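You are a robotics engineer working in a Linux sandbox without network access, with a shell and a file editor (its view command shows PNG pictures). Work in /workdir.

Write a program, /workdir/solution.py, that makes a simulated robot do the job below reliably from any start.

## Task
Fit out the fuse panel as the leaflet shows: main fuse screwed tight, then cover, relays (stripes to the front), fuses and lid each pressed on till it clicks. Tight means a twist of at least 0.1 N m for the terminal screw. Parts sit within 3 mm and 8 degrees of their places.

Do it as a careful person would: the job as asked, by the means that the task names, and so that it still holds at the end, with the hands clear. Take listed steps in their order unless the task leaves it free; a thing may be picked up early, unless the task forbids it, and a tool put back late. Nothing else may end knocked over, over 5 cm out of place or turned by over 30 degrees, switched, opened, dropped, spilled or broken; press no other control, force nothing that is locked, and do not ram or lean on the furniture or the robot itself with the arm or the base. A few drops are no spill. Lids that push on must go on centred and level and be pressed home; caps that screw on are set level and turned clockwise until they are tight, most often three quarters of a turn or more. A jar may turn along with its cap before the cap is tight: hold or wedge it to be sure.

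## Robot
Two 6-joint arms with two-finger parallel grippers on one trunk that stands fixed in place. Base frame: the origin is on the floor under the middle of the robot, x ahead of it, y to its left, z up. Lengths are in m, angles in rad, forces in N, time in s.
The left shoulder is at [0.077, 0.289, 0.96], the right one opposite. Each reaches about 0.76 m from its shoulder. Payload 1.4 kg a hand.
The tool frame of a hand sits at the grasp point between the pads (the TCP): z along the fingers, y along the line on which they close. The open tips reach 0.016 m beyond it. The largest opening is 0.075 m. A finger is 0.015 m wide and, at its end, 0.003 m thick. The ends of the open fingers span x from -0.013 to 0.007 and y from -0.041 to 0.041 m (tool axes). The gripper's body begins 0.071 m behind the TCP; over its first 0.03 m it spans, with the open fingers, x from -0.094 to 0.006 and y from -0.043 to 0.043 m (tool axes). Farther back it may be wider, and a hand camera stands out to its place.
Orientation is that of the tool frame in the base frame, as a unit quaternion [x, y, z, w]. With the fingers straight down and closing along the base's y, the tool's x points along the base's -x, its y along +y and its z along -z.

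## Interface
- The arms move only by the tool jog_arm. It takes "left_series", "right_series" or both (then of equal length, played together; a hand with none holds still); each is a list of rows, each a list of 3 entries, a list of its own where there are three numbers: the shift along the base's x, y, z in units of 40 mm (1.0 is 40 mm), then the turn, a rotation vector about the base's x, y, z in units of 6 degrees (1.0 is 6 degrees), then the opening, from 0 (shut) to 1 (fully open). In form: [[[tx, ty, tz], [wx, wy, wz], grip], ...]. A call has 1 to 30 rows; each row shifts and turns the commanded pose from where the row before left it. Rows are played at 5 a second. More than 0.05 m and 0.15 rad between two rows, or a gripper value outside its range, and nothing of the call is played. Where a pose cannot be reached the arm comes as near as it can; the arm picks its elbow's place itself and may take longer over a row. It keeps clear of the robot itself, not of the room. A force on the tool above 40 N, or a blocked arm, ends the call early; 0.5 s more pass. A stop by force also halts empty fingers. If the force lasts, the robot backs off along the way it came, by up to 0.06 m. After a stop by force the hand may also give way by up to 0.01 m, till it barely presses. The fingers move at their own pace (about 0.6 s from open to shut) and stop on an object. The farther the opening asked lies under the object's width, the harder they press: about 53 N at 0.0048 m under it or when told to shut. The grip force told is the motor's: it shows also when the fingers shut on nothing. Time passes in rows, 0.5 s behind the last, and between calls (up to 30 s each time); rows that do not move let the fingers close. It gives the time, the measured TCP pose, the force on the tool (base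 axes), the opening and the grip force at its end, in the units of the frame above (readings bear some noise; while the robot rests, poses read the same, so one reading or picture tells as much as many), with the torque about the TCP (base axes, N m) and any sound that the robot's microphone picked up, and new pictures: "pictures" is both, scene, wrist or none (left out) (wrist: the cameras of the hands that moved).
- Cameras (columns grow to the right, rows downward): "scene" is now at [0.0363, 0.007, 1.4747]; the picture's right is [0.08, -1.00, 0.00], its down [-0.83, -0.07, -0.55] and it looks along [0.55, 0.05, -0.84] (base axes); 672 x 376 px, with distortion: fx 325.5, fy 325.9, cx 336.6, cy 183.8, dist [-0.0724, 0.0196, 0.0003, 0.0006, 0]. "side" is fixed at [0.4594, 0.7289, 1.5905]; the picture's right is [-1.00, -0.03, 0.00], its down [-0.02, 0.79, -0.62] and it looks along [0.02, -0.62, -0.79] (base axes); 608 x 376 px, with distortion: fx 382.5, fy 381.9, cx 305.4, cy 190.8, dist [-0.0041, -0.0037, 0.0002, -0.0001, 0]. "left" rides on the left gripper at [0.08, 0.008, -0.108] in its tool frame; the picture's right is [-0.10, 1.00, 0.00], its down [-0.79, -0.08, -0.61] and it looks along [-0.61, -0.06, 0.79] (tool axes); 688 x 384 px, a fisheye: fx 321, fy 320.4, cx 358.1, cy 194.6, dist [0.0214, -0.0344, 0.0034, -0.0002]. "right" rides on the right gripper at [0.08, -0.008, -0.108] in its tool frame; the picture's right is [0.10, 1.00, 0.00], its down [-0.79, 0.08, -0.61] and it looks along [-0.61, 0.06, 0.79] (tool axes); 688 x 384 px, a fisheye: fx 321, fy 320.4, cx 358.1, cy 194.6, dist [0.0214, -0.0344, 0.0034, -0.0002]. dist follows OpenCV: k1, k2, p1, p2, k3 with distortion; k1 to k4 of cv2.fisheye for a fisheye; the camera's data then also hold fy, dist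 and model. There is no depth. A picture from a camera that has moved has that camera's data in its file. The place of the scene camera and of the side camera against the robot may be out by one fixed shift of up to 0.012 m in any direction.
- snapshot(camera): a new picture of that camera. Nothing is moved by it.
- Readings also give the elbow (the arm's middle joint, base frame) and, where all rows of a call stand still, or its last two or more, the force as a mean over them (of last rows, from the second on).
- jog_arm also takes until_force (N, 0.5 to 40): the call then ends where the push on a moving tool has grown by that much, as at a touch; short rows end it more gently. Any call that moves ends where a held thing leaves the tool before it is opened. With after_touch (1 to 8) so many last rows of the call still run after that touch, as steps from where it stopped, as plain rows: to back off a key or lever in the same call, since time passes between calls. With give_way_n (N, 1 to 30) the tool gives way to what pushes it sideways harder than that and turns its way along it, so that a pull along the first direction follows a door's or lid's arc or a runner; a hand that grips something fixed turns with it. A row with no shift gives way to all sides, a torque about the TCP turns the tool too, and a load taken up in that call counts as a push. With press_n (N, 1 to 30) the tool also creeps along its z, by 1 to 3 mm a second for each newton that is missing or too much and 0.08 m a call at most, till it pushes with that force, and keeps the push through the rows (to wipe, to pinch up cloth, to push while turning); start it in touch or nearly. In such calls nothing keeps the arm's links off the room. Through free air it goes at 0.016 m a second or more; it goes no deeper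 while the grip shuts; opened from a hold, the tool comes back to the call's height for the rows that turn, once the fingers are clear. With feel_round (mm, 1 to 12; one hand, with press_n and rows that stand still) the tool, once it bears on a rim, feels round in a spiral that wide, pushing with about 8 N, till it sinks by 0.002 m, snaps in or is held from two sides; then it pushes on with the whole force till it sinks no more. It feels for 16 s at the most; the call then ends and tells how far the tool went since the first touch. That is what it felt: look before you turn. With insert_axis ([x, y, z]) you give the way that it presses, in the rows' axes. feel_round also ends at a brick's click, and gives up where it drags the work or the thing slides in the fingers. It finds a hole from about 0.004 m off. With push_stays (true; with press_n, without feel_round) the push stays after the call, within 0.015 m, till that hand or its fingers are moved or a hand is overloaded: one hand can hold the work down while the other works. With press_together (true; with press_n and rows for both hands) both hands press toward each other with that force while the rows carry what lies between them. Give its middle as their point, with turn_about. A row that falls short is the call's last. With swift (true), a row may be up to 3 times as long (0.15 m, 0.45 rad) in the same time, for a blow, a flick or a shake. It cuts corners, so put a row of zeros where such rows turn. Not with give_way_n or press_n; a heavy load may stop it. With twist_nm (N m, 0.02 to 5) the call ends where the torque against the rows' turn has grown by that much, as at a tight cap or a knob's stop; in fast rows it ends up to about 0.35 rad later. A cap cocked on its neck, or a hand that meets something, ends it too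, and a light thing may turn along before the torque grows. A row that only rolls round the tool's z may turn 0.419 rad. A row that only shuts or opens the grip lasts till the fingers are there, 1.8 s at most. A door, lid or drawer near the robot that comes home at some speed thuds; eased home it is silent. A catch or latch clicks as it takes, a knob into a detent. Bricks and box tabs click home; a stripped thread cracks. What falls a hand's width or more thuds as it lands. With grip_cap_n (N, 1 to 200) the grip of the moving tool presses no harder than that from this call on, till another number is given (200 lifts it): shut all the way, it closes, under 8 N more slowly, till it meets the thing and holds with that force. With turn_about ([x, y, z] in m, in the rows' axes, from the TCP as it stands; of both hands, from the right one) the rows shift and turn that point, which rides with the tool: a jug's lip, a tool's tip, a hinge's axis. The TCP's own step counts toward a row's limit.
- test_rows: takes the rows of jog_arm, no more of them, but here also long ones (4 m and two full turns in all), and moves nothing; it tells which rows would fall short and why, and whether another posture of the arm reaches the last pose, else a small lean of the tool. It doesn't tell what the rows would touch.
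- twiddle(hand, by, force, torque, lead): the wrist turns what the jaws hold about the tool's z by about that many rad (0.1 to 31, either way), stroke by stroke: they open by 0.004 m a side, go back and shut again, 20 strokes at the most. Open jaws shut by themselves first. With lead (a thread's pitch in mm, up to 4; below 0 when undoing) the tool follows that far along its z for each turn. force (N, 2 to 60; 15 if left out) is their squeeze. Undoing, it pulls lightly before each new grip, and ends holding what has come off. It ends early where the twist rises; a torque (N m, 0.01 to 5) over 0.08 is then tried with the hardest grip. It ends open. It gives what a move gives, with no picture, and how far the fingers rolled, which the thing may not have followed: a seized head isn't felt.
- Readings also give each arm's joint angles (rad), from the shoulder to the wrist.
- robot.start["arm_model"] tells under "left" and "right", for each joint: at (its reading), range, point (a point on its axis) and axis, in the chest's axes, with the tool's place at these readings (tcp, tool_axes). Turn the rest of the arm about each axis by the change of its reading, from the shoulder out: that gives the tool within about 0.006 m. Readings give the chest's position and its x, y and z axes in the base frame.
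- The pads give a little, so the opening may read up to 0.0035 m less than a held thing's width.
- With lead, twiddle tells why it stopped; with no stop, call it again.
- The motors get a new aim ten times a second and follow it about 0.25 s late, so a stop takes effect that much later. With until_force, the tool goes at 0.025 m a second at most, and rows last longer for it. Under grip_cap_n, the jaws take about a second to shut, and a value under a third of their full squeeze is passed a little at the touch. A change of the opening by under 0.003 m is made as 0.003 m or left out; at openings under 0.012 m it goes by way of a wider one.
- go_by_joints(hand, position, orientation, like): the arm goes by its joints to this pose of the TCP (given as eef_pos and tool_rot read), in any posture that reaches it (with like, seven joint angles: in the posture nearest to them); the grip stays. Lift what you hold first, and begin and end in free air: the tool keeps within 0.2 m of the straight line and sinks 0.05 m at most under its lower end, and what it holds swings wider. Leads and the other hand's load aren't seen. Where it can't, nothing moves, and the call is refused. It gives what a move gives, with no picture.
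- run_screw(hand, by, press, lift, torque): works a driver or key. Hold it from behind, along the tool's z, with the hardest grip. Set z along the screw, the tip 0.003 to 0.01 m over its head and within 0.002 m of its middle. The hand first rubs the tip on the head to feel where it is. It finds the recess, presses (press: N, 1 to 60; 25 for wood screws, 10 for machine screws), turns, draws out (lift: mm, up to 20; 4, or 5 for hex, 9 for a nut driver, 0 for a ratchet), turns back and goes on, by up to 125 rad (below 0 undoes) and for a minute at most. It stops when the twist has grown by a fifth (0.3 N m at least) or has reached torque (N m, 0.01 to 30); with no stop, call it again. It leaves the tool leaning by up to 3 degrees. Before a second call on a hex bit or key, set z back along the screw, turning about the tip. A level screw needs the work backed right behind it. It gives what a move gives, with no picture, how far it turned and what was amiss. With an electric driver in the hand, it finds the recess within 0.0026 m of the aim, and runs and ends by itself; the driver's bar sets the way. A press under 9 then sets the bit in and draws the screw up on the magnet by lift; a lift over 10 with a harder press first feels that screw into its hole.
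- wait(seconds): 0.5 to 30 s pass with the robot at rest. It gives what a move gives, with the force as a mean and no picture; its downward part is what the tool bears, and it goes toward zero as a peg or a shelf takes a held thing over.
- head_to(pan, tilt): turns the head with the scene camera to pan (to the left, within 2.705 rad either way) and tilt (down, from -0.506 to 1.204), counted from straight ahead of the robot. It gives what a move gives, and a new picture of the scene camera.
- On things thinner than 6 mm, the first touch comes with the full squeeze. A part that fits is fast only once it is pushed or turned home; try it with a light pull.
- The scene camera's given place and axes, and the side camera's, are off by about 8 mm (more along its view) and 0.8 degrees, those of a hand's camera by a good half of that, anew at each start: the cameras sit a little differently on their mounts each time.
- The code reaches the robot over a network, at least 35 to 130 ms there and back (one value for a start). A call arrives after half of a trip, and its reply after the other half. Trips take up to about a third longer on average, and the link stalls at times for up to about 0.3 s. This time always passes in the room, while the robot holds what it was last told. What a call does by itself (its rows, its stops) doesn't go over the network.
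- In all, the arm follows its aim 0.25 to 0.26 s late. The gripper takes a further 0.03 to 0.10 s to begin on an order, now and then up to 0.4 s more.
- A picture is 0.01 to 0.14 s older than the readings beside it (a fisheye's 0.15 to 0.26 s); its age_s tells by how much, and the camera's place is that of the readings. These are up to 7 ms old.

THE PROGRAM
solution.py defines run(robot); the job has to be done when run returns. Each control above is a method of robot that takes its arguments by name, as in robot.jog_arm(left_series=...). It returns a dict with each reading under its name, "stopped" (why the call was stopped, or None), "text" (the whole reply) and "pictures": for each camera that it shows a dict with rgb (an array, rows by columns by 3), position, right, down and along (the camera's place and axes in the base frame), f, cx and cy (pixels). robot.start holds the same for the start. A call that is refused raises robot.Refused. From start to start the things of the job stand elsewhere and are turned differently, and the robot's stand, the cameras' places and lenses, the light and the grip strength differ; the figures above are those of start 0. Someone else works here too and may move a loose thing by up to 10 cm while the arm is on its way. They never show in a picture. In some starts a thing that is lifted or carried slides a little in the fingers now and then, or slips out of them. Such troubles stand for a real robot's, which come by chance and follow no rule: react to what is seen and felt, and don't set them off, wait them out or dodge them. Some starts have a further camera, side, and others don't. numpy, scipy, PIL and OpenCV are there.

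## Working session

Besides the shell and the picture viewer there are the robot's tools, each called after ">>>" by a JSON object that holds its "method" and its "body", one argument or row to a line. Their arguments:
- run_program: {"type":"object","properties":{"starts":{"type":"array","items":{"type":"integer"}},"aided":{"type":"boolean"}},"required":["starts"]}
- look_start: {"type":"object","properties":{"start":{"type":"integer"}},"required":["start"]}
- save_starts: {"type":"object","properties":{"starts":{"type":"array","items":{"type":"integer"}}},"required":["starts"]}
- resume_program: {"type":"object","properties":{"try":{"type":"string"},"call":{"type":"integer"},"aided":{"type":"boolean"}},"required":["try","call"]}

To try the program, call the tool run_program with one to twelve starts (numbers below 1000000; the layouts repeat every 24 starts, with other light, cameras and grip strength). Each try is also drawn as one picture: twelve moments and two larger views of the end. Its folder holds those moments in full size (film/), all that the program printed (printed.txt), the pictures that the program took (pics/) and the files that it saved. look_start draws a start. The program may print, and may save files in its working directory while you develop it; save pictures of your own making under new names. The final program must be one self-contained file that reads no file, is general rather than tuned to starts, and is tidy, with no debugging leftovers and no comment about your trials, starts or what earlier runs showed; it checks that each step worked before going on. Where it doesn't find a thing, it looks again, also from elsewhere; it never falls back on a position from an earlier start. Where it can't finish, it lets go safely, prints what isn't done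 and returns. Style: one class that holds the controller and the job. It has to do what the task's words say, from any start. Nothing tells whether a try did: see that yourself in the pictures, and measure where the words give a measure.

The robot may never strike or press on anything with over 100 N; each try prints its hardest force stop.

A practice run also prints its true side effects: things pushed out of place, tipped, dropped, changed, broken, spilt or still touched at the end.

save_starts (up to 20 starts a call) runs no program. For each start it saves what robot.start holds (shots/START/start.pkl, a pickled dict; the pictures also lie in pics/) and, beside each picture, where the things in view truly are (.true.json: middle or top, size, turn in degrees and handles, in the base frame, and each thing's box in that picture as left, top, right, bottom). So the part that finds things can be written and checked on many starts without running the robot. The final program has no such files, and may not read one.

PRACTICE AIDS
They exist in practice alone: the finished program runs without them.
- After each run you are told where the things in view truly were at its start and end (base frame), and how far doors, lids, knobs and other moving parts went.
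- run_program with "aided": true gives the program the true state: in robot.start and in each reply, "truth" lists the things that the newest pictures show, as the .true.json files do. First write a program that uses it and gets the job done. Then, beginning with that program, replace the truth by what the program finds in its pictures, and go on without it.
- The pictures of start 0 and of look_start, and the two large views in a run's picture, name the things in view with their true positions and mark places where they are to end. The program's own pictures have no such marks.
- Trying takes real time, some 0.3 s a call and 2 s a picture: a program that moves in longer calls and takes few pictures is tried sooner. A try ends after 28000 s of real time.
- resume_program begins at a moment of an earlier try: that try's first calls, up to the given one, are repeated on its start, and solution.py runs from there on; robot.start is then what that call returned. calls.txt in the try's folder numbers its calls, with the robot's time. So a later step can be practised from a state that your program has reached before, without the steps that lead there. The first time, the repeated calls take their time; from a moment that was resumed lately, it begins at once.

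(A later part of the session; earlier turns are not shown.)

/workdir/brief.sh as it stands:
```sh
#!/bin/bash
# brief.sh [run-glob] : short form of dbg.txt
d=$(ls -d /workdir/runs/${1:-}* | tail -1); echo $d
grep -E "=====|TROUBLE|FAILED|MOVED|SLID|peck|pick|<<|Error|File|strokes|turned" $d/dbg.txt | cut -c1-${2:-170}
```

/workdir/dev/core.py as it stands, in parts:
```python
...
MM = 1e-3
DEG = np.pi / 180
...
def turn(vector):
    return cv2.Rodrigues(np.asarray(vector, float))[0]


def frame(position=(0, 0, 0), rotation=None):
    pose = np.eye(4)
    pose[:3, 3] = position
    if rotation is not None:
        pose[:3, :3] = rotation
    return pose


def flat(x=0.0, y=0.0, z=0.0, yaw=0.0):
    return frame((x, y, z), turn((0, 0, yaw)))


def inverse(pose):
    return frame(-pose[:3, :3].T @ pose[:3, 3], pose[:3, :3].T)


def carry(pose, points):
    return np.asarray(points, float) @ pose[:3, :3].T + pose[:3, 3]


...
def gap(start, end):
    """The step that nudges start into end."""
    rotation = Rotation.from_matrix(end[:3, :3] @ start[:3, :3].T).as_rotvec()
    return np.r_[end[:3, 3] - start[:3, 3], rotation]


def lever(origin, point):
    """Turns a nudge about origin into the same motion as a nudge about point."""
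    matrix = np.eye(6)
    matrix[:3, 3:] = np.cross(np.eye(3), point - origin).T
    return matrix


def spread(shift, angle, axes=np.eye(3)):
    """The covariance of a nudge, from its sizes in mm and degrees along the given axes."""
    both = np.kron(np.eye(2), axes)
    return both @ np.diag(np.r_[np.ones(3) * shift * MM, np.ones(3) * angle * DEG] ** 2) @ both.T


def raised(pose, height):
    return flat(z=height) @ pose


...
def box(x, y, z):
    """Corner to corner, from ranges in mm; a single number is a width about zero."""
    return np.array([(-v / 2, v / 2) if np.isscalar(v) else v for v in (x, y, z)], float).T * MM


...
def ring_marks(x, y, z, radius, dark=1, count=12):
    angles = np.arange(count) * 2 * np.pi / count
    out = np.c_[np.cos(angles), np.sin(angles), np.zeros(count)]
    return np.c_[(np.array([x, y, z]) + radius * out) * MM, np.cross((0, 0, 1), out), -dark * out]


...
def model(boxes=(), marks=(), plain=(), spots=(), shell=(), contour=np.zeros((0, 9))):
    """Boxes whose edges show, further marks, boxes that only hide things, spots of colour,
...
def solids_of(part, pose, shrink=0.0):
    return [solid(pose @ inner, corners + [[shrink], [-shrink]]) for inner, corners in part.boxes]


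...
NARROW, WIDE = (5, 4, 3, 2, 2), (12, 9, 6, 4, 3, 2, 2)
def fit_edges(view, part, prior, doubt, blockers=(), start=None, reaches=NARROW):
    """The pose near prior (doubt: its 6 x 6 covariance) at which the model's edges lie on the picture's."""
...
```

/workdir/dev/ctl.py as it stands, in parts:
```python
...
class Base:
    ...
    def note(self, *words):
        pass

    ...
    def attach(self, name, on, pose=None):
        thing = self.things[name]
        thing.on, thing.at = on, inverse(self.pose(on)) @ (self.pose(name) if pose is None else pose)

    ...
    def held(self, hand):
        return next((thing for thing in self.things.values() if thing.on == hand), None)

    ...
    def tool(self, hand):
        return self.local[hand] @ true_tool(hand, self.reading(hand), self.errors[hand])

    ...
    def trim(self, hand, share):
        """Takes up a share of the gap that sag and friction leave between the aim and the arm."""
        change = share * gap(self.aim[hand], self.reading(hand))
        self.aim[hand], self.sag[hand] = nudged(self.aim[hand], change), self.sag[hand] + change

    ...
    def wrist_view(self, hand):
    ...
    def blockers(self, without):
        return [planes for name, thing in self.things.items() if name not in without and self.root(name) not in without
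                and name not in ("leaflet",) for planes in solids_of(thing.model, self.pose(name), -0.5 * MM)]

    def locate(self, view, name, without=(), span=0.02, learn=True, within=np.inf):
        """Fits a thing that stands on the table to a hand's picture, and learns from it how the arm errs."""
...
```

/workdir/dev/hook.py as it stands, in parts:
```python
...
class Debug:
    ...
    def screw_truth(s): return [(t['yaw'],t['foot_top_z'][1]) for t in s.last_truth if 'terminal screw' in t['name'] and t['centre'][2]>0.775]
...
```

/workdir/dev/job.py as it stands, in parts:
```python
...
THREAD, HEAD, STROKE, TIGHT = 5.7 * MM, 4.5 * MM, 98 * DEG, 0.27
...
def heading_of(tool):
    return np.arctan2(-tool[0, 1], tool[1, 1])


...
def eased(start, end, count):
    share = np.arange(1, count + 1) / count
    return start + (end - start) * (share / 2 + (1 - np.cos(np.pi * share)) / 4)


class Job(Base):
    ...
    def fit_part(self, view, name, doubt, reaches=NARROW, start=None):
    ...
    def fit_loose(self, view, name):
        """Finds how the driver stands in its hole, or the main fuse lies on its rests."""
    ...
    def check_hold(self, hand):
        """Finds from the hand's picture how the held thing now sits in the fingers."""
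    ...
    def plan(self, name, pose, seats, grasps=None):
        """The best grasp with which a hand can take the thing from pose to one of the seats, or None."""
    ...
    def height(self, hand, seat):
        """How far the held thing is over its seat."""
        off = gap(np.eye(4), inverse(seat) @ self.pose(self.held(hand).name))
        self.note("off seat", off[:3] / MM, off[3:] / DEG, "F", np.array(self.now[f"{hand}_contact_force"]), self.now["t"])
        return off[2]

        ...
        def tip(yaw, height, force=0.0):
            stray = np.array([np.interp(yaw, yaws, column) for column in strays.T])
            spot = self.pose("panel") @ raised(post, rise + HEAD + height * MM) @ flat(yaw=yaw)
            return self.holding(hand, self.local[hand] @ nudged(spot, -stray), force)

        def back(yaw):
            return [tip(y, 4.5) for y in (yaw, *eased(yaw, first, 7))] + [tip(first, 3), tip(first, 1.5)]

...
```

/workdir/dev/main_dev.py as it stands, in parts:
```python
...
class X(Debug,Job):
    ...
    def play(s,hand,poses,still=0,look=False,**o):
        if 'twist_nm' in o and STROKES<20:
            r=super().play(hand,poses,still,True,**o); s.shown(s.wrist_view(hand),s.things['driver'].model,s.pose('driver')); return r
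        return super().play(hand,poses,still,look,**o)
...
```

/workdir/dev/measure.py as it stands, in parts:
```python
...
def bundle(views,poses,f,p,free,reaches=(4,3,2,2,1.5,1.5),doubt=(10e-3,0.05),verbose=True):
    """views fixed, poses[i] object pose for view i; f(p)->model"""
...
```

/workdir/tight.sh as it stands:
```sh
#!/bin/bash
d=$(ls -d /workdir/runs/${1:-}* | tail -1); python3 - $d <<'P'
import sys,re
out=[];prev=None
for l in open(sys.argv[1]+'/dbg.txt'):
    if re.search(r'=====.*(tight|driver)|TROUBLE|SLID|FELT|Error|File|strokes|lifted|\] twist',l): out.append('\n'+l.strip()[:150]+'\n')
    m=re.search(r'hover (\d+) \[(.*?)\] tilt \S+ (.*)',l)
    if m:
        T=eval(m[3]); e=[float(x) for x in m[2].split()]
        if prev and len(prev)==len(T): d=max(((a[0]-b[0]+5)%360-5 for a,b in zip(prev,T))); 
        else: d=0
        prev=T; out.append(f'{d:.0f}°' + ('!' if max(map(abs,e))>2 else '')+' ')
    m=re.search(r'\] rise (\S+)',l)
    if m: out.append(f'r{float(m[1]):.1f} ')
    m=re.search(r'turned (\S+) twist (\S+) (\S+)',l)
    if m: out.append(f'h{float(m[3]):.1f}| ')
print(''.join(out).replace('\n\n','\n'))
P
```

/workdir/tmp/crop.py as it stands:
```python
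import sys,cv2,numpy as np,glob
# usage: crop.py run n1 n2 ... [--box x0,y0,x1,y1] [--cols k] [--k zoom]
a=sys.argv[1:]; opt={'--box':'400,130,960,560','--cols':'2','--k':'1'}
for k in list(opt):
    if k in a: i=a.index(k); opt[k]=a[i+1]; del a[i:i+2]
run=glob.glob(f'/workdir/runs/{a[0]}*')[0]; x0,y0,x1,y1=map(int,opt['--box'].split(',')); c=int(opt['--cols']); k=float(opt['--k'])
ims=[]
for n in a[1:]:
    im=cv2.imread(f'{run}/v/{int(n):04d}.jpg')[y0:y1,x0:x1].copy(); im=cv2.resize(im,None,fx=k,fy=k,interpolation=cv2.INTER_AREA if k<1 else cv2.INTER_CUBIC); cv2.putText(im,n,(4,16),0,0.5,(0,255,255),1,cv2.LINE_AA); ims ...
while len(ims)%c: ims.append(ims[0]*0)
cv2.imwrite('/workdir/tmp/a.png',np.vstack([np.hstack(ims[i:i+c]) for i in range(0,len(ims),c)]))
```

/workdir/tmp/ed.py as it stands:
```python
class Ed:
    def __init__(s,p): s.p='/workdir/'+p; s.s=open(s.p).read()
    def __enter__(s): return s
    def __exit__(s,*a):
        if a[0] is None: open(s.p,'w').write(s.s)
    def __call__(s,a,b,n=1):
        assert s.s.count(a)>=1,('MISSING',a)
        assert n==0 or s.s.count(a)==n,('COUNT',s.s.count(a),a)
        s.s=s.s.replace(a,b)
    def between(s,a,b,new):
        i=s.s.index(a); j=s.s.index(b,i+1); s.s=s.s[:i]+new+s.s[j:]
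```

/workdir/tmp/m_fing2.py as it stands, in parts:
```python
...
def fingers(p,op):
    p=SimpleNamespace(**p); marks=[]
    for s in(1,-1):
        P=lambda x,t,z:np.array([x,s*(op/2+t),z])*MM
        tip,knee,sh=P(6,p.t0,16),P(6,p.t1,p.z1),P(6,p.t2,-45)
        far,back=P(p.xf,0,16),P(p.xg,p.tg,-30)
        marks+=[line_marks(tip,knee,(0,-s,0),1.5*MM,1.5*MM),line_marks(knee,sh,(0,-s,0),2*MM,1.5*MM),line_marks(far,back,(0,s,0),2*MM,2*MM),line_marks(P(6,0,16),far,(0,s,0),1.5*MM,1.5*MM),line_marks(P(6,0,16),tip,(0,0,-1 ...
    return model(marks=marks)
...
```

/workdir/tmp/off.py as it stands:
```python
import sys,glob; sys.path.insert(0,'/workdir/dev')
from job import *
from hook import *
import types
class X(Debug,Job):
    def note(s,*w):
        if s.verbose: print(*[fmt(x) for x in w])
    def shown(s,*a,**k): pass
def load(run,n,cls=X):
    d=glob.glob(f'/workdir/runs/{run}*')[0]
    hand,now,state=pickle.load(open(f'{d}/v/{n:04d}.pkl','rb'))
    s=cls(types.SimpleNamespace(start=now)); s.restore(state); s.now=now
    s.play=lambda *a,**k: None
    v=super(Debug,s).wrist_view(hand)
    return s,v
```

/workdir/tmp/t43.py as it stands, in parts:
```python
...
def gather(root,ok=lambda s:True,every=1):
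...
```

```bash
cd /workdir; sed -n '/===== 4 tight/,/\[77\]/p' runs/046_start43/dbg.txt | grep -E "fit driver|off seat|hold" | cut -c1-150; python3 tmp/crop.py 046 71 72 73 74 75 76 80 82 115 --box 380,330,900,768 --cols 3 --k 0.9 && echo ok
```

```text
[63] fit driver 0.83 64 [-0.13 -0.20  0.75] [ 1.36  1.46 10.64]
[63] fit driver 0.87 67 [-0.18 -0.26  0.76] [ 1.33  1.49 11.07]
[63] fit driver 0.41 30 [-0.71  0.42 -0.23] [  0.81  -0.91 -40.06]
[68] hold driver [-0.65 -0.50 -0.31] [-0.18 -0.21 -0.38]
[70] fit driver 0.69 85 [ 1.18  1.99 -0.96] [ 1.55 -0.86  0.05]
[70] fit driver 0.63 77 [ 1.03  1.89 -1.10] [ 1.21  0.38 -0.06]
[70] off seat [ 0.89  3.20 19.58] [ 1.64 -0.66 -0.31] F [-2.80 -1.80 -1.40] 164.00
[71] fit driver 0.72 94 [ 0.11  0.17 -0.26] [0.31 0.89 0.06]
[71] fit driver 0.81 99 [ 4.18  0.50 -1.81] [ 0.28 -0.65 -0.02]
[71] off seat [1.25 2.77 1.26] [ 1.29 -0.40 -0.15] F [ 4.20  0.50 -0.40] 165.50
[71] fit driver 0.83 101 [-0.01  0.00 -0.00] [ 0.01  0.05 -0.02]
[71] fit driver 0.82 100 [0.05 0.00 0.01] [ 0.01 -0.03 -0.02]
[72] fit driver 0.80 99 [ 0.17 -0.05  0.14] [ 0.00 -1.75 -0.13]
[72] fit driver 0.80 99 [ 0.18 -0.05  0.14] [ 0.01 -1.76 -0.13]
[73] fit driver 0.79 98 [-0.11  0.02 -0.11] [-0.04  0.88 -0.15]
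[73] fit driver 0.79 98 [-0.11  0.02 -0.11] [-0.04  0.89 -0.15]
[74] fit driver 0.71 92 [-12.54   0.06   1.31] [0.30 8.60 0.08]
[74] fit driver 0.73 88 [-15.48  -0.38   2.27] [-0.46 13.17  0.39]
[75] fit driver 0.68 86 [-1.13 -0.12  0.18] [-0.05  1.49 -0.05]
[75] fit driver 0.68 86 [-1.04 -0.10  0.18] [-0.00  1.29 -0.06]
[76] off seat [-0.02 -1.32 -8.27] [ -0.61  -0.39 -25.65] F [ 0.20  2.40 14.50] 180.80
ok
```

View /workdir/tmp/a.png

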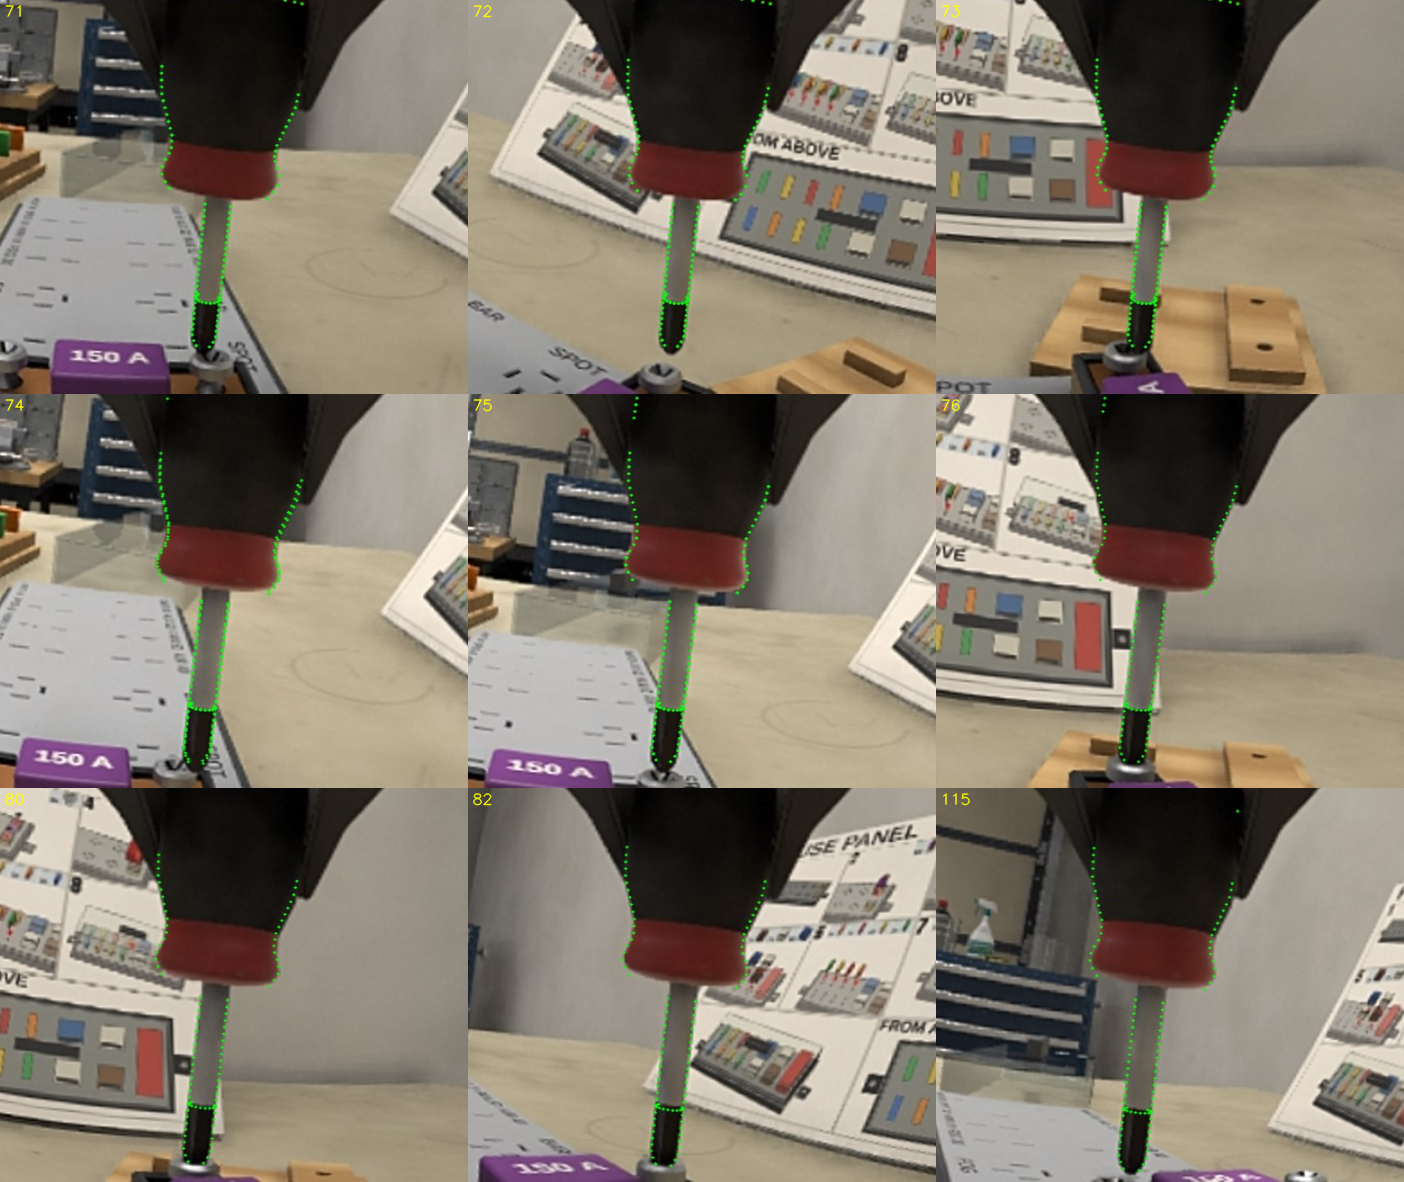

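```bash
cd /workdir; cat > tmp/t55.py <<'E'
from off import *
def driver_fit(s,v):
    hand=v.hand; tool=s.tool(hand); pose=s.pose('driver'); axes=turn((0,0,heading_of(tool))); over=lever(tool[:3,3],pose[:3,3])
    return max((s.fit_part(v,'driver',over@spread(np.array([8,1,8]),np.array([1,10,1]),axes)@over.T,WIDE+(2,2,2),pose@flat(z=d*MM)) for d in (0,4,-4)),key=lambda f:f.count)
for run,n in (('045',128),('045',136),('045',171),('045',145),('045',141),('045',143),('045',152),('045',132),('045',175),('041',212),('046',139)):
    s,v=load(run,n); s.verbose=False
    d=driver_fit(s,v); s.attach('driver',v.hand,d.pose); out=[]
    for k in (1,1.02,1.04):
        m=model([box(47.42*k,47.42*k,(40-40*k,40-1.04*k))],[ring_marks(0,0,40,4.4*k,count=16)])
        fit=fit_edges(v,m,s.pose('stand'),spread(np.array([20,20,20]),np.array([0.3,0.3,4])),s.blockers(['stand']),reaches=WIDE+(2,2))
        out.append(f"{(inverse(flat(*fit.pose[:3,3],heading_of(s.tool(v.hand))))@d.pose)[:3,3]*1e3} {fit.match:.2f}/{fit.count}")
    print(run,n,f'{d.match:.2f}',*out,sep=' | ')
print('standing')
for run,n in (('045',64),('045',66),('045',67),('046',63),('046',65),('046',66)):
    s,v=load(run,n); s.verbose=False; s.locate(v,'stand',['driver'],span=0.05); s.fit_loose(v,'driver')
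    pose=s.pose('driver'); over=lever(carry(pose,(0,0,0.07)),pose[:3,3])
    d=max((s.fit_part(v,'driver',over@spread(np.array([8,8,8]),np.array([1,1,10]))@over.T,WIDE+(2,2,2),pose@flat(z=z*MM)) for z in (0,4,-4)),key=lambda f:f.count); out=[]
    for k in (1,1.02,1.04):
        m=model([box(47.42*k,47.42*k,(40-40*k,40-1.04*k))])
        fit=fit_edges(v,m,s.pose('stand'),spread(np.array([20,20,20]),np.array([0.3,0.3,4])),s.blockers(['stand'])+solids_of(s.things['driver'].model,d.pose,-1*MM),reaches=WIDE+(2,2))
        out.append(f"{(inverse(flat(*fit.pose[:3,3],heading_of(s.tool(v.hand))))@d.pose@flat(z=0.0335))[:3,3]*1e3} {fit.match:.2f}/{fit.count}")
    print(run,n,f'{d.match:.2f}',*out,sep=' | ')
E
cd tmp; python3 t55.py
```

```text
045 | 128 | 0.79 | [-8.48  2.83 37.86] 0.83/75 | [-11.11   2.70  39.07] 0.82/76 | [-13.85   2.52  40.33] 0.81/75
045 | 136 | 0.82 | [-15.94  -2.40  39.51] 0.88/92 | [-18.89  -2.68  40.70] 0.87/94 | [-21.88  -2.96  41.89] 0.87/95
045 | 171 | 0.73 | [-14.23   3.08  37.96] 0.89/95 | [-17.08   2.87  39.34] 0.90/102 | [-19.91   2.67  40.70] 0.90/102
045 | 145 | 0.82 | [ 1.82 -0.27 37.56] 0.79/65 | [-0.69 -0.50 38.83] 0.79/67 | [-3.26 -0.73 40.14] 0.79/67
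045 | 141 | 0.83 | [ 2.60 -0.68 37.55] 0.81/66 | [-0.09 -0.96 38.92] 0.82/69 | [-2.66 -1.21 40.25] 0.82/69
045 | 143 | 0.81 | [ 1.72  1.06 37.65] 0.82/67 | [-0.75  0.85 38.92] 0.82/68 | [-3.31  0.64 40.22] 0.81/67
045 | 152 | 0.83 | [ 0.92  0.77 37.50] 0.80/66 | [-1.64  0.57 38.83] 0.81/68 | [-4.20  0.35 40.15] 0.81/68
045 | 132 | 0.76 | [ 6.89  0.30 32.93] 0.81/76 | [ 4.36  0.10 33.86] 0.82/79 | [ 1.80 -0.11 34.80] 0.82/79
045 | 175 | 0.78 | [ 4.89  0.40 35.10] 0.83/69 | [ 2.40  0.16 36.34] 0.82/71 | [-0.07 -0.07 37.58] 0.80/70
041 | 212 | 0.83 | [11.58 -0.16 35.32] 0.78/75 | [ 9.11 -0.26 37.59] 0.78/78 | [ 6.63 -0.36 39.86] 0.78/78
046 | 139 | 0.74 | [-2.04 -0.14 35.65] 0.86/51 | [-4.85 -0.32 36.47] 0.87/53 | [-7.25 -0.54 37.25] 0.85/52
standing
045 | 64 | 0.85 | [ 4.03 -0.03 31.20] 0.66/82 | [ 2.20 -0.15 34.98] 0.67/88 | [ 0.37 -0.28 38.74] 0.67/88
045 | 66 | 0.84 | [ 9.15  0.40 37.30] 0.90/114 | [ 5.48  0.25 38.84] 0.90/120 | [ 9.76  0.85 37.02] 0.73/97
045 | 67 | 0.77 | [ 6.51  0.41 37.38] 0.76/78 | [ 4.12  0.17 38.39] 0.76/83 | [ 1.61 -0.08 39.43] 0.77/84
046 | 63 | 0.93 | [ 2.17 -0.06 36.08] 0.64/104 | [ 0.26 -0.25 39.51] 0.64/109 | [-1.61 -0.40 42.77] 0.64/108
046 | 65 | 0.91 | [ 8.35  0.71 37.40] 0.85/104 | [ 4.69  0.54 39.01] 0.85/108 | [ 1.09  0.37 40.60] 0.85/108
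046 | 66 | 0.70 | [ 6.56  0.32 37.15] 0.75/80 | [ 3.99  0.06 38.23] 0.77/86 | [ 1.45 -0.20 39.29] 0.78/87
```

```bash
cd /workdir; cat > tmp/t54.py <<'E'
from t43 import *
views,poses=gather('stand',every=1)
for v in views: v.others=v.s.blockers(['stand'])+(solids_of(v.s.things['driver'].model,v.s.pose('driver'),-1*MM))
def f1(p): return model([box(p['w'],p['w'],(p['z0'],p['z1']))],[ring_marks(0,0,40,p['r'],1,16)])
q,P=measure.bundle(views,poses,f1,dict(w=49.4,z0=-1,z1=38.9,r=4.5),['z0','z1','r'],reaches=(6,5,4,3,2,2,1.5,1.5))
E
cd tmp; python3 t54.py
```

```text
match 0.81 rms 0.26
z0=-2.12(0.16), z1=39.85(0.02), r=3.28(0.02)
```

```bash
cd /workdir; sed -i 's/,\[ring_marks(0,0,40,4.4\*k,count=16)\])/)/; s/for k in (1,1.02,1.04)/for k in (1.04,1.05)/' tmp/t55.py; cd tmp; python3 t55.py
```

```text
045 | 128 | 0.79 | [-13.82   2.49  40.31] 0.81/68 | [-15.08   2.45  40.90] 0.79/69
045 | 136 | 0.82 | [-18.63  -2.40  40.64] 0.73/74 | [-20.06  -2.53  41.21] 0.73/77
045 | 171 | 0.73 | [-19.90   2.67  40.69] 0.89/92 | [-21.28   2.57  41.36] 0.90/94
045 | 145 | 0.82 | [-3.40 -0.70 40.19] 0.79/58 | [-4.61 -0.82 40.82] 0.80/61
045 | 141 | 0.83 | [-2.67 -1.13 40.26] 0.79/56 | [-3.97 -1.27 40.93] 0.83/63
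045 | 143 | 0.81 | [-3.32  0.62 40.22] 0.77/55 | [-4.66  0.53 40.90] 0.80/59
045 | 152 | 0.83 | [-4.28  0.36 40.18] 0.81/58 | [-5.61  0.26 40.85] 0.80/60
045 | 132 | 0.76 | [ 1.81 -0.08 34.77] 0.79/66 | [ 0.56 -0.18 35.23] 0.79/69
045 | 175 | 0.78 | [-0.23 -0.05 37.62] 0.78/58 | [-1.31 -0.15 38.20] 0.80/61
041 | 212 | 0.83 | [ 6.67 -0.36 39.83] 0.89/75 | [ 5.51 -0.42 40.91] 0.89/78
046 | 139 | 0.74 | [-7.84 -0.41 37.28] 0.83/45 | [-9.05 -0.53 37.67] 0.85/47
standing
045 | 64 | 0.85 | [ 0.37 -0.28 38.74] 0.67/88 | [-0.53 -0.34 40.60] 0.66/89
045 | 66 | 0.84 | [ 9.76  0.85 37.02] 0.73/97 | [ 8.06  0.78 37.66] 0.74/100
045 | 67 | 0.77 | [ 1.61 -0.08 39.43] 0.77/84 | [ 4.60  1.88 38.58] 0.65/72
046 | 63 | 0.93 | [-1.61 -0.40 42.77] 0.64/108 | [-2.45 -0.43 44.09] 0.64/112
046 | 65 | 0.91 | [ 1.09  0.37 40.60] 0.85/108 | [ 8.10  1.20 37.69] 0.71/92
046 | 66 | 0.70 | [ 1.45 -0.20 39.29] 0.78/87 | [-0.86  0.51 40.11] 0.65/75
```

```bash
cd /workdir; cat > tmp/e1.py <<'E'
import sys; sys.path.insert(0,'tmp')
from ed import *
with Ed('dev/models.py') as e:
    e('''box(47.6, 47.6, (0, 39))], [ring_marks(0, 0, 40, 4.4, count=16)]''','''box(49.3, 49.3, (-1.6, 38.9))], [ring_marks(0, 0, 40, 4.5, count=16)]''')
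with Ed('dev/job.py') as e:
    e('hover=50, entry=32)','hover=50, entry=33.5)')
    e.between('''        view, axes = self.wrist_view(hand), turn((0, 0, heading_of(tool)))
''','''        if fit.match > 0.4:
            self.attach(thing.name, hand, fit.pose)''','''        view, pose, axes = self.wrist_view(hand), self.pose(thing.name), turn((0, 0, heading_of(tool)))
        pads = frame(carry(tool, (0, 0, 0.008)), axes)
        over = lever(pads[:3, 3], pose[:3, 3])

        def fit_within(shift, angle, reaches, ahead=0, up=0, pivot=0):
            start = pads @ frame((ahead * MM, 0, up * MM), turn((0, pivot * DEG, 0))) @ inverse(pads) @ pose
            return self.fit_part(view, thing.name, over @ spread(np.array(shift), np.array(angle), axes) @ over.T, reaches, start)

        def fit_freely(shift, angle, enough):
            fits = [fit_within(shift, angle, WIDE + (2, 2))]
            if fits[0].match < enough:
                fits += [fit_within(shift, angle, WIDE + (2, 2), *start) for start in SLIDES]
            return max(fits, key=lambda fit: fit.count * fit.match)

        if thing.name == "driver":
            fit = fit_freely((8, 1, 8), (1, 10, 1), 0.74)
        else:
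            skew, pivot = (1.5, 2.5) if thing.name == "lid" else (0.2, 0.2)
            fit = fit_within((0.3, 0.4, 0.8), (skew, pivot, skew), NARROW)
            slid = fit_freely((2.5, 0.8, 3), (2 * skew, 6, 2 * skew), 0.55 * (fit.match < 0.55))
            change = gap(fit.pose, slid.pose)
            if slid.count > 1.2 * fit.count and (np.linalg.norm(change[:3]) > 2.5 * MM or np.linalg.norm(change[3:]) > 4 * DEG):
                self.note("SLID", change[:3] / MM, change[3:] / DEG)
                fit = slid
''')
    e('''THREAD, HEAD, STROKE''','''SLIDES = [(0, 5, 0), (0, -5, 0), (5, 0, 0), (-5, 0, 0), (0, 0, 10), (0, 0, -10), (0, 0, 20), (0, 0, -20)]
THREAD, HEAD, STROKE''')
    e('''def heading_of(tool):''','''def tilt_of(tool):
    return np.arccos(np.clip(-tool[2, 2], -1, 1))


def heading_of(tool):''')
    e('np.arccos(-tool[2, 2]))','tilt_of(tool))')
    e('''        self.things[name].home = self.things[name].on, self.things[name].at
''','''        self.things[name].home = self.things[name].on, self.things[name].at
        self.things[name].tilt = plan.tilt
''')
    e('''        def tip(yaw, height, force=0.0):
            stray = np.array([np.interp(yaw, yaws, column) for column in strays.T])
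            spot = self.pose("panel") @ raised(post, rise + HEAD + height * MM) @ flat(yaw=yaw)
''','''        def tip(yaw, height, force=0.0):
            """Under load the hand also draws back or pushes on, to undo what the driver has pivoted in the fingers."""
            stray = np.array([np.interp(yaw, yaws, column) for column in strays.T])
            draw = np.clip(0.7 * (tilt_of(driver.at) - driver.tilt) / DEG, -3, 3) * min((first - yaw) / (30 * DEG), 1) * (force > 5) * MM
            ahead = turn((0, 0, heading_of(inverse(driver.at))))[:, 0]
            spot = self.pose("panel") @ raised(post, rise + HEAD + height * MM) @ flat(yaw=yaw) @ frame(-draw * ahead)
''')
    e('''        def back(yaw):
            return [tip(y, 4.5) for y in''','''        def back(yaw, height=4.5):
            return [tip(y, height) for y in''')
    e('''(0.018, 0.008))
        self.trim(hand, 0.5)''','''(0.02, 0.011))
        self.trim(hand, 0.5)''')
    e('[tip(yaw, 5) for yaw in eased(yaws[k + 1]','[tip(yaw, 10) for yaw in eased(yaws[k + 1]')
    e('self.play(hand, back(last), look=True, swift=True)','self.play(hand, back(last, 8), look=True, swift=True)')
    e('''            for _ in range(14 if stopped else 0):
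                if self.twist(hand) - np.median(idle) < TIGHT and yaw > last - 4 * DEG:
                    yaw -= 2.5 * DEG
                    self.play(hand, [tip(yaw, -2.5, 8)], 2)
                    self.note("twist", self.twist(hand), self.height(hand, self.pose("panel") @ raised(post, HEAD)), self.screw_truth())
''','''            for nudge in range(14 if stopped else 0):
                twist = self.twist(hand) - np.median(idle)
                if twist >= TIGHT or yaw < last - 4 * DEG or (nudge > 3 and twist < 0.08):
                    break
                yaw -= 2.5 * DEG
                self.play(hand, [tip(yaw, -2.5, 8)], 2)
                self.note("twist", self.twist(hand), self.height(hand, self.pose("panel") @ raised(post, HEAD)), self.screw_truth())
''')
with Ed('dev/ctl.py') as e:
    e('home=None, goal=None)','home=None, goal=None, tilt=None)')
with Ed('dev/main_dev.py') as e:
    e('ORDER=None','ORDER=[2,3,4,5,6,7]')
    e('STROKES=6;','STROKES=45;')
    e("STROKES<20:\n            r=","0:\n            r=")
E
python3 tmp/e1.py; cp dev/main_dev.py solution.py; cat > tmp/t56.py <<'E'
from off import *
for run,n in (('046',70),('046',74),('045',71),('046',176),('046',235),('046',352),('046',150)):
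    s,v=load(run,n); t0=time.process_time(); s.now['pictures'][v.hand]; 
    s.wrist_view=lambda h: v
    s.check_hold(v.hand); print(run,n,time.process_time()-t0,s.held(v.hand).at[:3,3]*1e3)
E
cd tmp; python3 t56.py | cut -c1-120
```

```text
fit driver 0.66 80 [ 1.05  1.91 -1.08] [ 1.25  0.21 -0.04]
fit driver 0.69 84 [ 1.00  1.94 -0.95] [ 1.42 -0.44  0.01]
fit driver 0.77 94 [ 5.34  2.43 -2.71] [ 1.57 -1.06 -0.05]
fit driver 0.64 78 [ 1.14  1.90 -1.17] [ 1.19  0.45 -0.07]
fit driver 0.66 81 [ 0.97  1.91 -1.02] [ 1.29  0.03 -0.03]
fit driver 0.77 94 [ 5.34  2.43 -2.71] [ 1.57 -1.07 -0.05]
fit driver 0.77 94 [ 5.34  2.43 -2.71] [ 1.57 -1.08 -0.05]
fit driver 0.77 94 [ 5.34  2.43 -2.71] [ 1.57 -1.06 -0.05]
fit driver 0.62 78 [14.70  3.03 -1.65] [  2.09 -10.46   0.25]
046 70 0.5508557970000001 [59.79  2.43 47.89]
fit driver 0.73 88 [-15.47  -0.38   2.27] [-0.46 13.16  0.39]
fit driver 0.73 88 [-15.46  -0.38   2.26] [-0.46 13.16  0.39]
fit driver 0.66 86 [-11.70   0.16   1.04] [0.44 7.48 0.03]
fit driver 0.73 88 [-15.53  -0.39   2.29] [-0.48 13.24  0.39]
fit driver 0.74 89 [-15.47  -0.38   2.27] [-0.46 13.17  0.39]
fit driver 0.73 88 [-15.49  -0.39   2.27] [-0.46 13.19  0.39]
fit driver 0.72 94 [-12.42   0.08   1.28] [0.36 8.42 0.06]
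fit driver 0.74 89 [-15.49  -0.38   2.27] [-0.47 13.19  0.40]
fit driver 0.56 74 [-5.43  0.70  0.03] [0.84 2.76 0.07]
046 74 0.59019552 [66.16  2.63 37.27]
fit driver 0.68 81 [ 1.38 -0.41 -1.24] [-0.17 -0.85  0.02]
fit driver 0.62 83 [5.97 0.05 0.81] [ 0.55 -8.08  0.43]
fit driver 0.77 94 [ 4.84 -0.14 -2.69] [-0.28 -1.12 -0.13]
fit driver 0.68 81 [ 1.37 -0.43 -1.28] [-0.22 -0.58 -0.00]
fit driver 0.64 77 [ 1.27 -0.48 -1.38] [-0.44  0.38 -0.06]
fit driver 0.77 94 [ 4.84 -0.14 -2.70] [-0.27 -1.01 -0.12]
fit driver 0.80 97 [ 4.83 -0.13 -2.71] [-0.24 -0.94 -0.11]
fit driver 0.78 95 [ 4.87 -0.14 -2.70] [-0.28 -1.10 -0.13]
fit driver 0.59 72 [11.52  0.48 -2.20] [ 0.31 -7.71  0.12]
045 71 0.5948082620000001 [58.96 -0.13 48.04]
fit relay 01 0.72 55 [0.01 0.01 0.03] [0.00 0.01 0.00]
fit relay 01 0.80 51 [-4.71 -0.16 -0.78] [-0.06  6.09 -0.01]
046 176 0.09381805099999996 [12.56 -0.00 25.85]
fit fuse 01 0.44 20 [ 0.01 -0.07 -0.12] [-0.01 -0.01  0.00]
fit fuse 01 0.48 20 [ 1.34 -0.15 -0.23] [-0.03 -1.44 -0.00]
fit fuse 01 0.44 14 [ 4.22 -0.34  6.08] [-0.03 -9.84  0.00]
fit fuse 01 0.48 20 [ 1.33 -0.15 -0.22] [-0.03 -1.44 -0.00]
fit fuse 01 0.50 21 [ 1.35 -0.14 -0.23] [-0.03 -1.44  0.00]
fit fuse 01 0.50 21 [ 1.35 -0.14 -0.23] [-0.03 -1.45  0.00]
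fit fuse 01 0.50 21 [ 1.35 -0.14 -0.23] [-0.03 -1.45  0.00]
fit fuse 01 0.50 21 [ 1.35 -0.14 -0.23] [-0.03 -1.44  0.00]
fit fuse 01 0.50 21 [ 1.35 -0.14 -0.23] [-0.03 -1.44  0.00]
fit fuse 01 0.48 20 [ 1.34 -0.15 -0.23] [-0.03 -1.45 -0.00]
046 235 0.5221154050000001 [ 8.72 -0.14 25.66]
fit lid 0.45 114 [ 0.47 -0.11  0.48] [-0.11 -0.39 -0.13]
fit lid 0.45 119 [-1.40 -0.42  0.81] [ 0.03 -0.33  0.99]
fit lid 0.45 115 [ 0.46 -0.31  0.51] [-0.26  0.26 -0.22]
fit lid 0.45 125 [ 3.64 -0.29 -0.01] [-0.20 -2.84 -1.33]
fit lid 0.44 113 [-1.14 -0.53  0.77] [-0.07 -0.32  0.88]
fit lid 0.43 115 [1.14 0.49 0.41] [ 0.05 -1.75 -0.38]
fit lid 0.39 98 [-3.77 -0.63  0.84] [-0.64  3.43  1.52]
fit lid 0.45 125 [ 4.30 -0.55  0.13] [-0.46 -3.67 -1.13]
fit lid 0.50 119 [-18.20  -0.98   1.57] [-0.39 16.50 -2.07]
fit lid 0.29 80 [25.14  1.10  2.17] [  0.50 -20.46   1.36]
046 352 0.9007118029999996 [40.03 -0.06 54.54]
fit cover 0.62 55 [ 0.08 -0.02  0.05] [-0.02 -0.01 -0.01]
fit cover 0.90 80 [ 2.03 -0.01  0.79] [ 0.10 -2.23  0.03]
046 150 0.10217859199999957 [18.26 -0.21 27.78]
```

```bash
cd /workdir; cat > tmp/e1.py <<'E'
import sys; sys.path.insert(0,'tmp')
from ed import *
with Ed('dev/job.py') as e:
    e('''            change = gap(fit.pose, slid.pose)
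            if slid.count > 1.2 * fit.count and (np.linalg.norm(change[:3]) > 2.5 * MM or np.linalg.norm(change[3:]) > 4 * DEG):
                self.note("SLID", change[:3] / MM, change[3:] / DEG)
''','''            if merit(slid) > 1.55 * merit(fit):
                self.note("SLID", gap(fit.pose, slid.pose)[:3] / MM, gap(fit.pose, slid.pose)[3:] / DEG)
''')
    e('key=lambda fit: fit.count * fit.match)','key=merit)')
with Ed('dev/ctl.py') as e:
    e('fit.count * fit.match > best[0].count * best[0].match','merit(fit) > merit(best[0])')
with Ed('dev/core.py') as e:
    e('''# ---------------------------------------------------------------- finding things by colour''','''def merit(fit):
    return fit.count * fit.match


# ---------------------------------------------------------------- finding things by colour''')
E
python3 tmp/e1.py
```

```text
(no output)
```

>>> {"method": "resume_program", "body": {
  "try": "044_start43",
  "call": 38,
  "aided": true
}}

```text
start 43: the program ran to its end; ended at 588 s after 177 calls; force stops 0; side effects: none; picture: runs/047_start43/film.png
truly, at the start (base frame, m): main fuse middle [0.734, -0.082, 0.763], turned -114.0 degrees; green fuse middle [0.512, 0.334, 0.771], turned -102.0 degrees; yellow fuse middle [0.473, 0.38, 0.771], turned -102.0 degrees; red fuse middle [0.45, 0.274, 0.771], turned -102.0 degrees; orange fuse middle [0.504, 0.299, 0.771], turned -102.0 degrees; blue fuse middle [0.465, 0.344, 0.771], turned -102.0 degrees; orange fuse middle [0.519, 0.37, 0.771], turned -102.0 degrees; yellow fuse middle [0.497, 0.264, 0.771], turned -102.0 degrees; green fuse middle [0.458, 0.309, 0.771], turned -102.0 degrees; blue relay middle [0.502, -0.254, 0.773], turned 165.0 degrees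; white relay middle [0.467, -0.182, 0.773], turned -105.0 degrees; white relay middle [0.517, -0.196, 0.773], turned -105.0 degrees; brown relay middle [0.451, -0.24, 0.773], turned -15.0 degrees; terminal cover middle [0.732, -0.31, 0.755], turned -106.0 degrees; fuse panel lid middle [0.676, 0.394, 0.772], turned -110.0 degrees; fuse holder middle [0.485, 0.322, 0.753], turned -102.0 degrees
truly, at the end (base frame, m): main fuse middle [0.615, -0.053, 0.787], turned -90.0 degrees; green fuse middle [0.512, 0.334, 0.771], turned -102.0 degrees; yellow fuse middle [0.473, 0.38, 0.771], turned -102.0 degrees; red fuse middle [0.45, 0.274, 0.771], turned -102.0 degrees; orange fuse middle [0.504, 0.299, 0.771], turned -102.0 degrees; blue fuse middle [0.465, 0.344, 0.771], turned -102.0 degrees; orange fuse middle [0.519, 0.37, 0.771], turned -102.0 degrees; yellow fuse middle [0.497, 0.264, 0.771], turned -102.0 degrees; green fuse middle [0.458, 0.309, 0.771], turned -102.0 degrees; blue relay middle [0.502, -0.254, 0.773], turned 165.0 degrees; white relay middle [0.467, -0.182, 0.773], turned -105.0 degrees; white relay middle [0.517, -0.196, 0.773], turned -105.0 degrees; brown relay middle [0.451, -0.24, 0.773], turned -15.0 degrees; terminal cover middle [0.732, -0.31, 0.755], turned -106.0 degrees; fuse panel lid middle [0.676, 0.394, 0.772], turned -110.0 degrees; stubby screwdriver middle [0.537, -0.361, 0.794], turned -79.0 degrees
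The fuse panel is fitted out.
```

```bash
cd /workdir; ./tight.sh | cut -c1-900; ./brief.sh "" 130 | sed -n '/===== 7/,$p'; grep -h hover runs/047*/dbg.txt | sed 's/.*tilt //' | cut -d' ' -f1 | tr '\n' ' '
```

```text
r4.4 
[62] ===== 4 tightening screw 0 138.90 cpu 7.23
[68] strokes 104.00 from 73.01
0°! 0°! 0° r5.2 h-6.0| 94°! 0° r4.8 h-5.2| 93°! 0° 0° h-5.8| 90° r3.8 h-4.8| 93° r3.6 h-4.5| 90° r3.6 h-4.5| 89° r3.2 h-3.7| 86° r3.2 h-3.2| 92° r3.0 h-2.9| 86° r2.4 h-3.7| 94° r2.2 h-2.8| 93°! r2.4 h-3.2| 86° r2.2 h-2.2| 90° r2.0 h-2.7| 90° r1.8 h-3.6| 90° r1.6 h-3.9| 90° r1.4 h-3.0| 91° r1.2 h-2.6| 88° r1.4 h-3.7| 91° r0.8 h-3.2| 87° r1.0 h-3.6| 90° r1.8 h-4.5| 91° r1.0 h-4.3| 89° r1.4 h-2.9| 
[128] twist 0.0172 -0.0053 [(-156.0, 0.795), (-105.0, 0.79)]
[129] twist 0.24 -0.0051 [(-156.0, 0.795), (-107.0, 0.79)]
[130] twist 0.27 -0.0053 [(-156.0, 0.795), (-109.0, 0.79)]
[131] twist 0.26 -0.0056 [(-156.0, 0.795), (-111.0, 0.79)]
[132] twist 0.32 -0.0053 [(-156.0, 0.795), (-114.0, 0.79)]
[133] lifted [(-156.0, 0.795), (-114.0, 0.79)]
[133] ===== 5 tightening screw 1 355.30 cpu 31.89
[133] strokes 128.00 from 75.13
91° h-5.3| 48° h-5.0| 93° h-5.0| 87° h-5.4| 90° h-5.2| 90° h-5.5| 90° h-4.9| 93° h-5.0| 87° h-4.8| 90° h-5.4| 86° h-5.1| 94° h-5.0| 90° r1.6 h-4.3| 90° r1.4 h-4.2| 93° r1.4 h-4.2| 88° r1.2 h-3.7| 91° r1.2 h-3.8| 88° r0.8 h-3.5| 90° r1.2 h-4.2| 90° r0.8 h-4.8| 90° r0.2 h-4.5| 90° r0.6 h-5.2| 90° r0.4 h-5.2| 89° r0.6 h-4.9| 90° h-2.5| 
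[188] twist 0.18 -0.0040 [(-143.0, 0.79), (-114.0, 0.79)]
[189] twist 0.26 -0.0039 [(-145.0, 0.79), (-114.0, 0.79)]
[190] twist 0.24 -0.0041 [(-148.0, 0.79), (-114.0, 0.79)]
[191] twist 0.24 -0.0043 [(-150.0, 0.79), (-114.0, 0.79)]
[192] twist 0.32 -0.0043 [(-153.0, 0.79), (-114.0, 0.79)]
[193] lifted [(-153.0, 0.79), (-114.0, 0.79)]
[193] ===== 6 tightening screw 0 541.90 cpu 43.14
[193] strokes 104.00 from 73.01
40°! 0° r1.0 h-3.5| 
[203] twist 0.0195 -0.0053 [(-153.0, 0.79), (-120.0, 0.79)]
[204] twist 0.25 -0.0053 [(-153.0, 0.79), (-120.0, 0.79)]
[205] twist 0.31 -0.0054 [(-153.0, 0.79), (-122.0, 0.79)]
[206] lifted [(-153.0, 0.79), (-122.0, 0.79)]
[206] ===== 7 putting the screwdriver back 568.70 cpu 47.27

[206] ===== 7 putting the screwdriver back 568.70 cpu 47.27
[211] peck [0.00 0.00] [0.00 0.00] [ 1.02  0.85 25.32] ('truth-est', array([26.11,  1.44, -0.82]), 'tilt', 83, 'est', np.float64(1
55.81 56.00 56.10 56.01 56.10 55.70 56.17 55.87 55.78 56.11 56.57 57.45 57.66 57.52 57.85 57.47 57.72 58.32 58.30 58.56 58.22 58.56 58.62 58.47 58.88 58.44 56.97 57.41 57.76 55.47 55.84 56.24 56.97 56.49 56.81 56.44 56.27 56.67 56.48 56.41 56.03 55.68 55.56 54.74 55.31 56.33 56.86 56.61 56.67 56.96 56.92 57.23 57.44 56.83 56.35 56.71 
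```

```bash
cd /workdir; grep -h "LAID" runs/*/dbg.txt | head; for r in 03[89] 04[0-4]; do grep -h -A6 "===== 2 " runs/$r*/dbg.txt >/dev/null 2>&1; done; grep -h -B1 "===== 2 " runs/0[34]*/dbg.txt | grep "fit main" | cut -c1-120; grep -h -B1 "===== [34] " runs/0[34]*/dbg.txt | grep "rise" | cut -c1-100
```

```text
[38] fit main fuse 0.73 66 [0.34 0.16 0.79] [ 2.59 -0.97  1.53]
[62] rise 4.20 0.61 [(-169.0, 0.795), (-135.0, 0.796)]
[62] rise 4.40 0.66 [(-156.0, 0.795), (-138.0, 0.795)]
[62] rise 4.20 0.60 [(-157.0, 0.795), (-131.0, 0.795)]
[62] rise 4.40 0.61 [(-156.0, 0.795), (-118.0, 0.795)]
```

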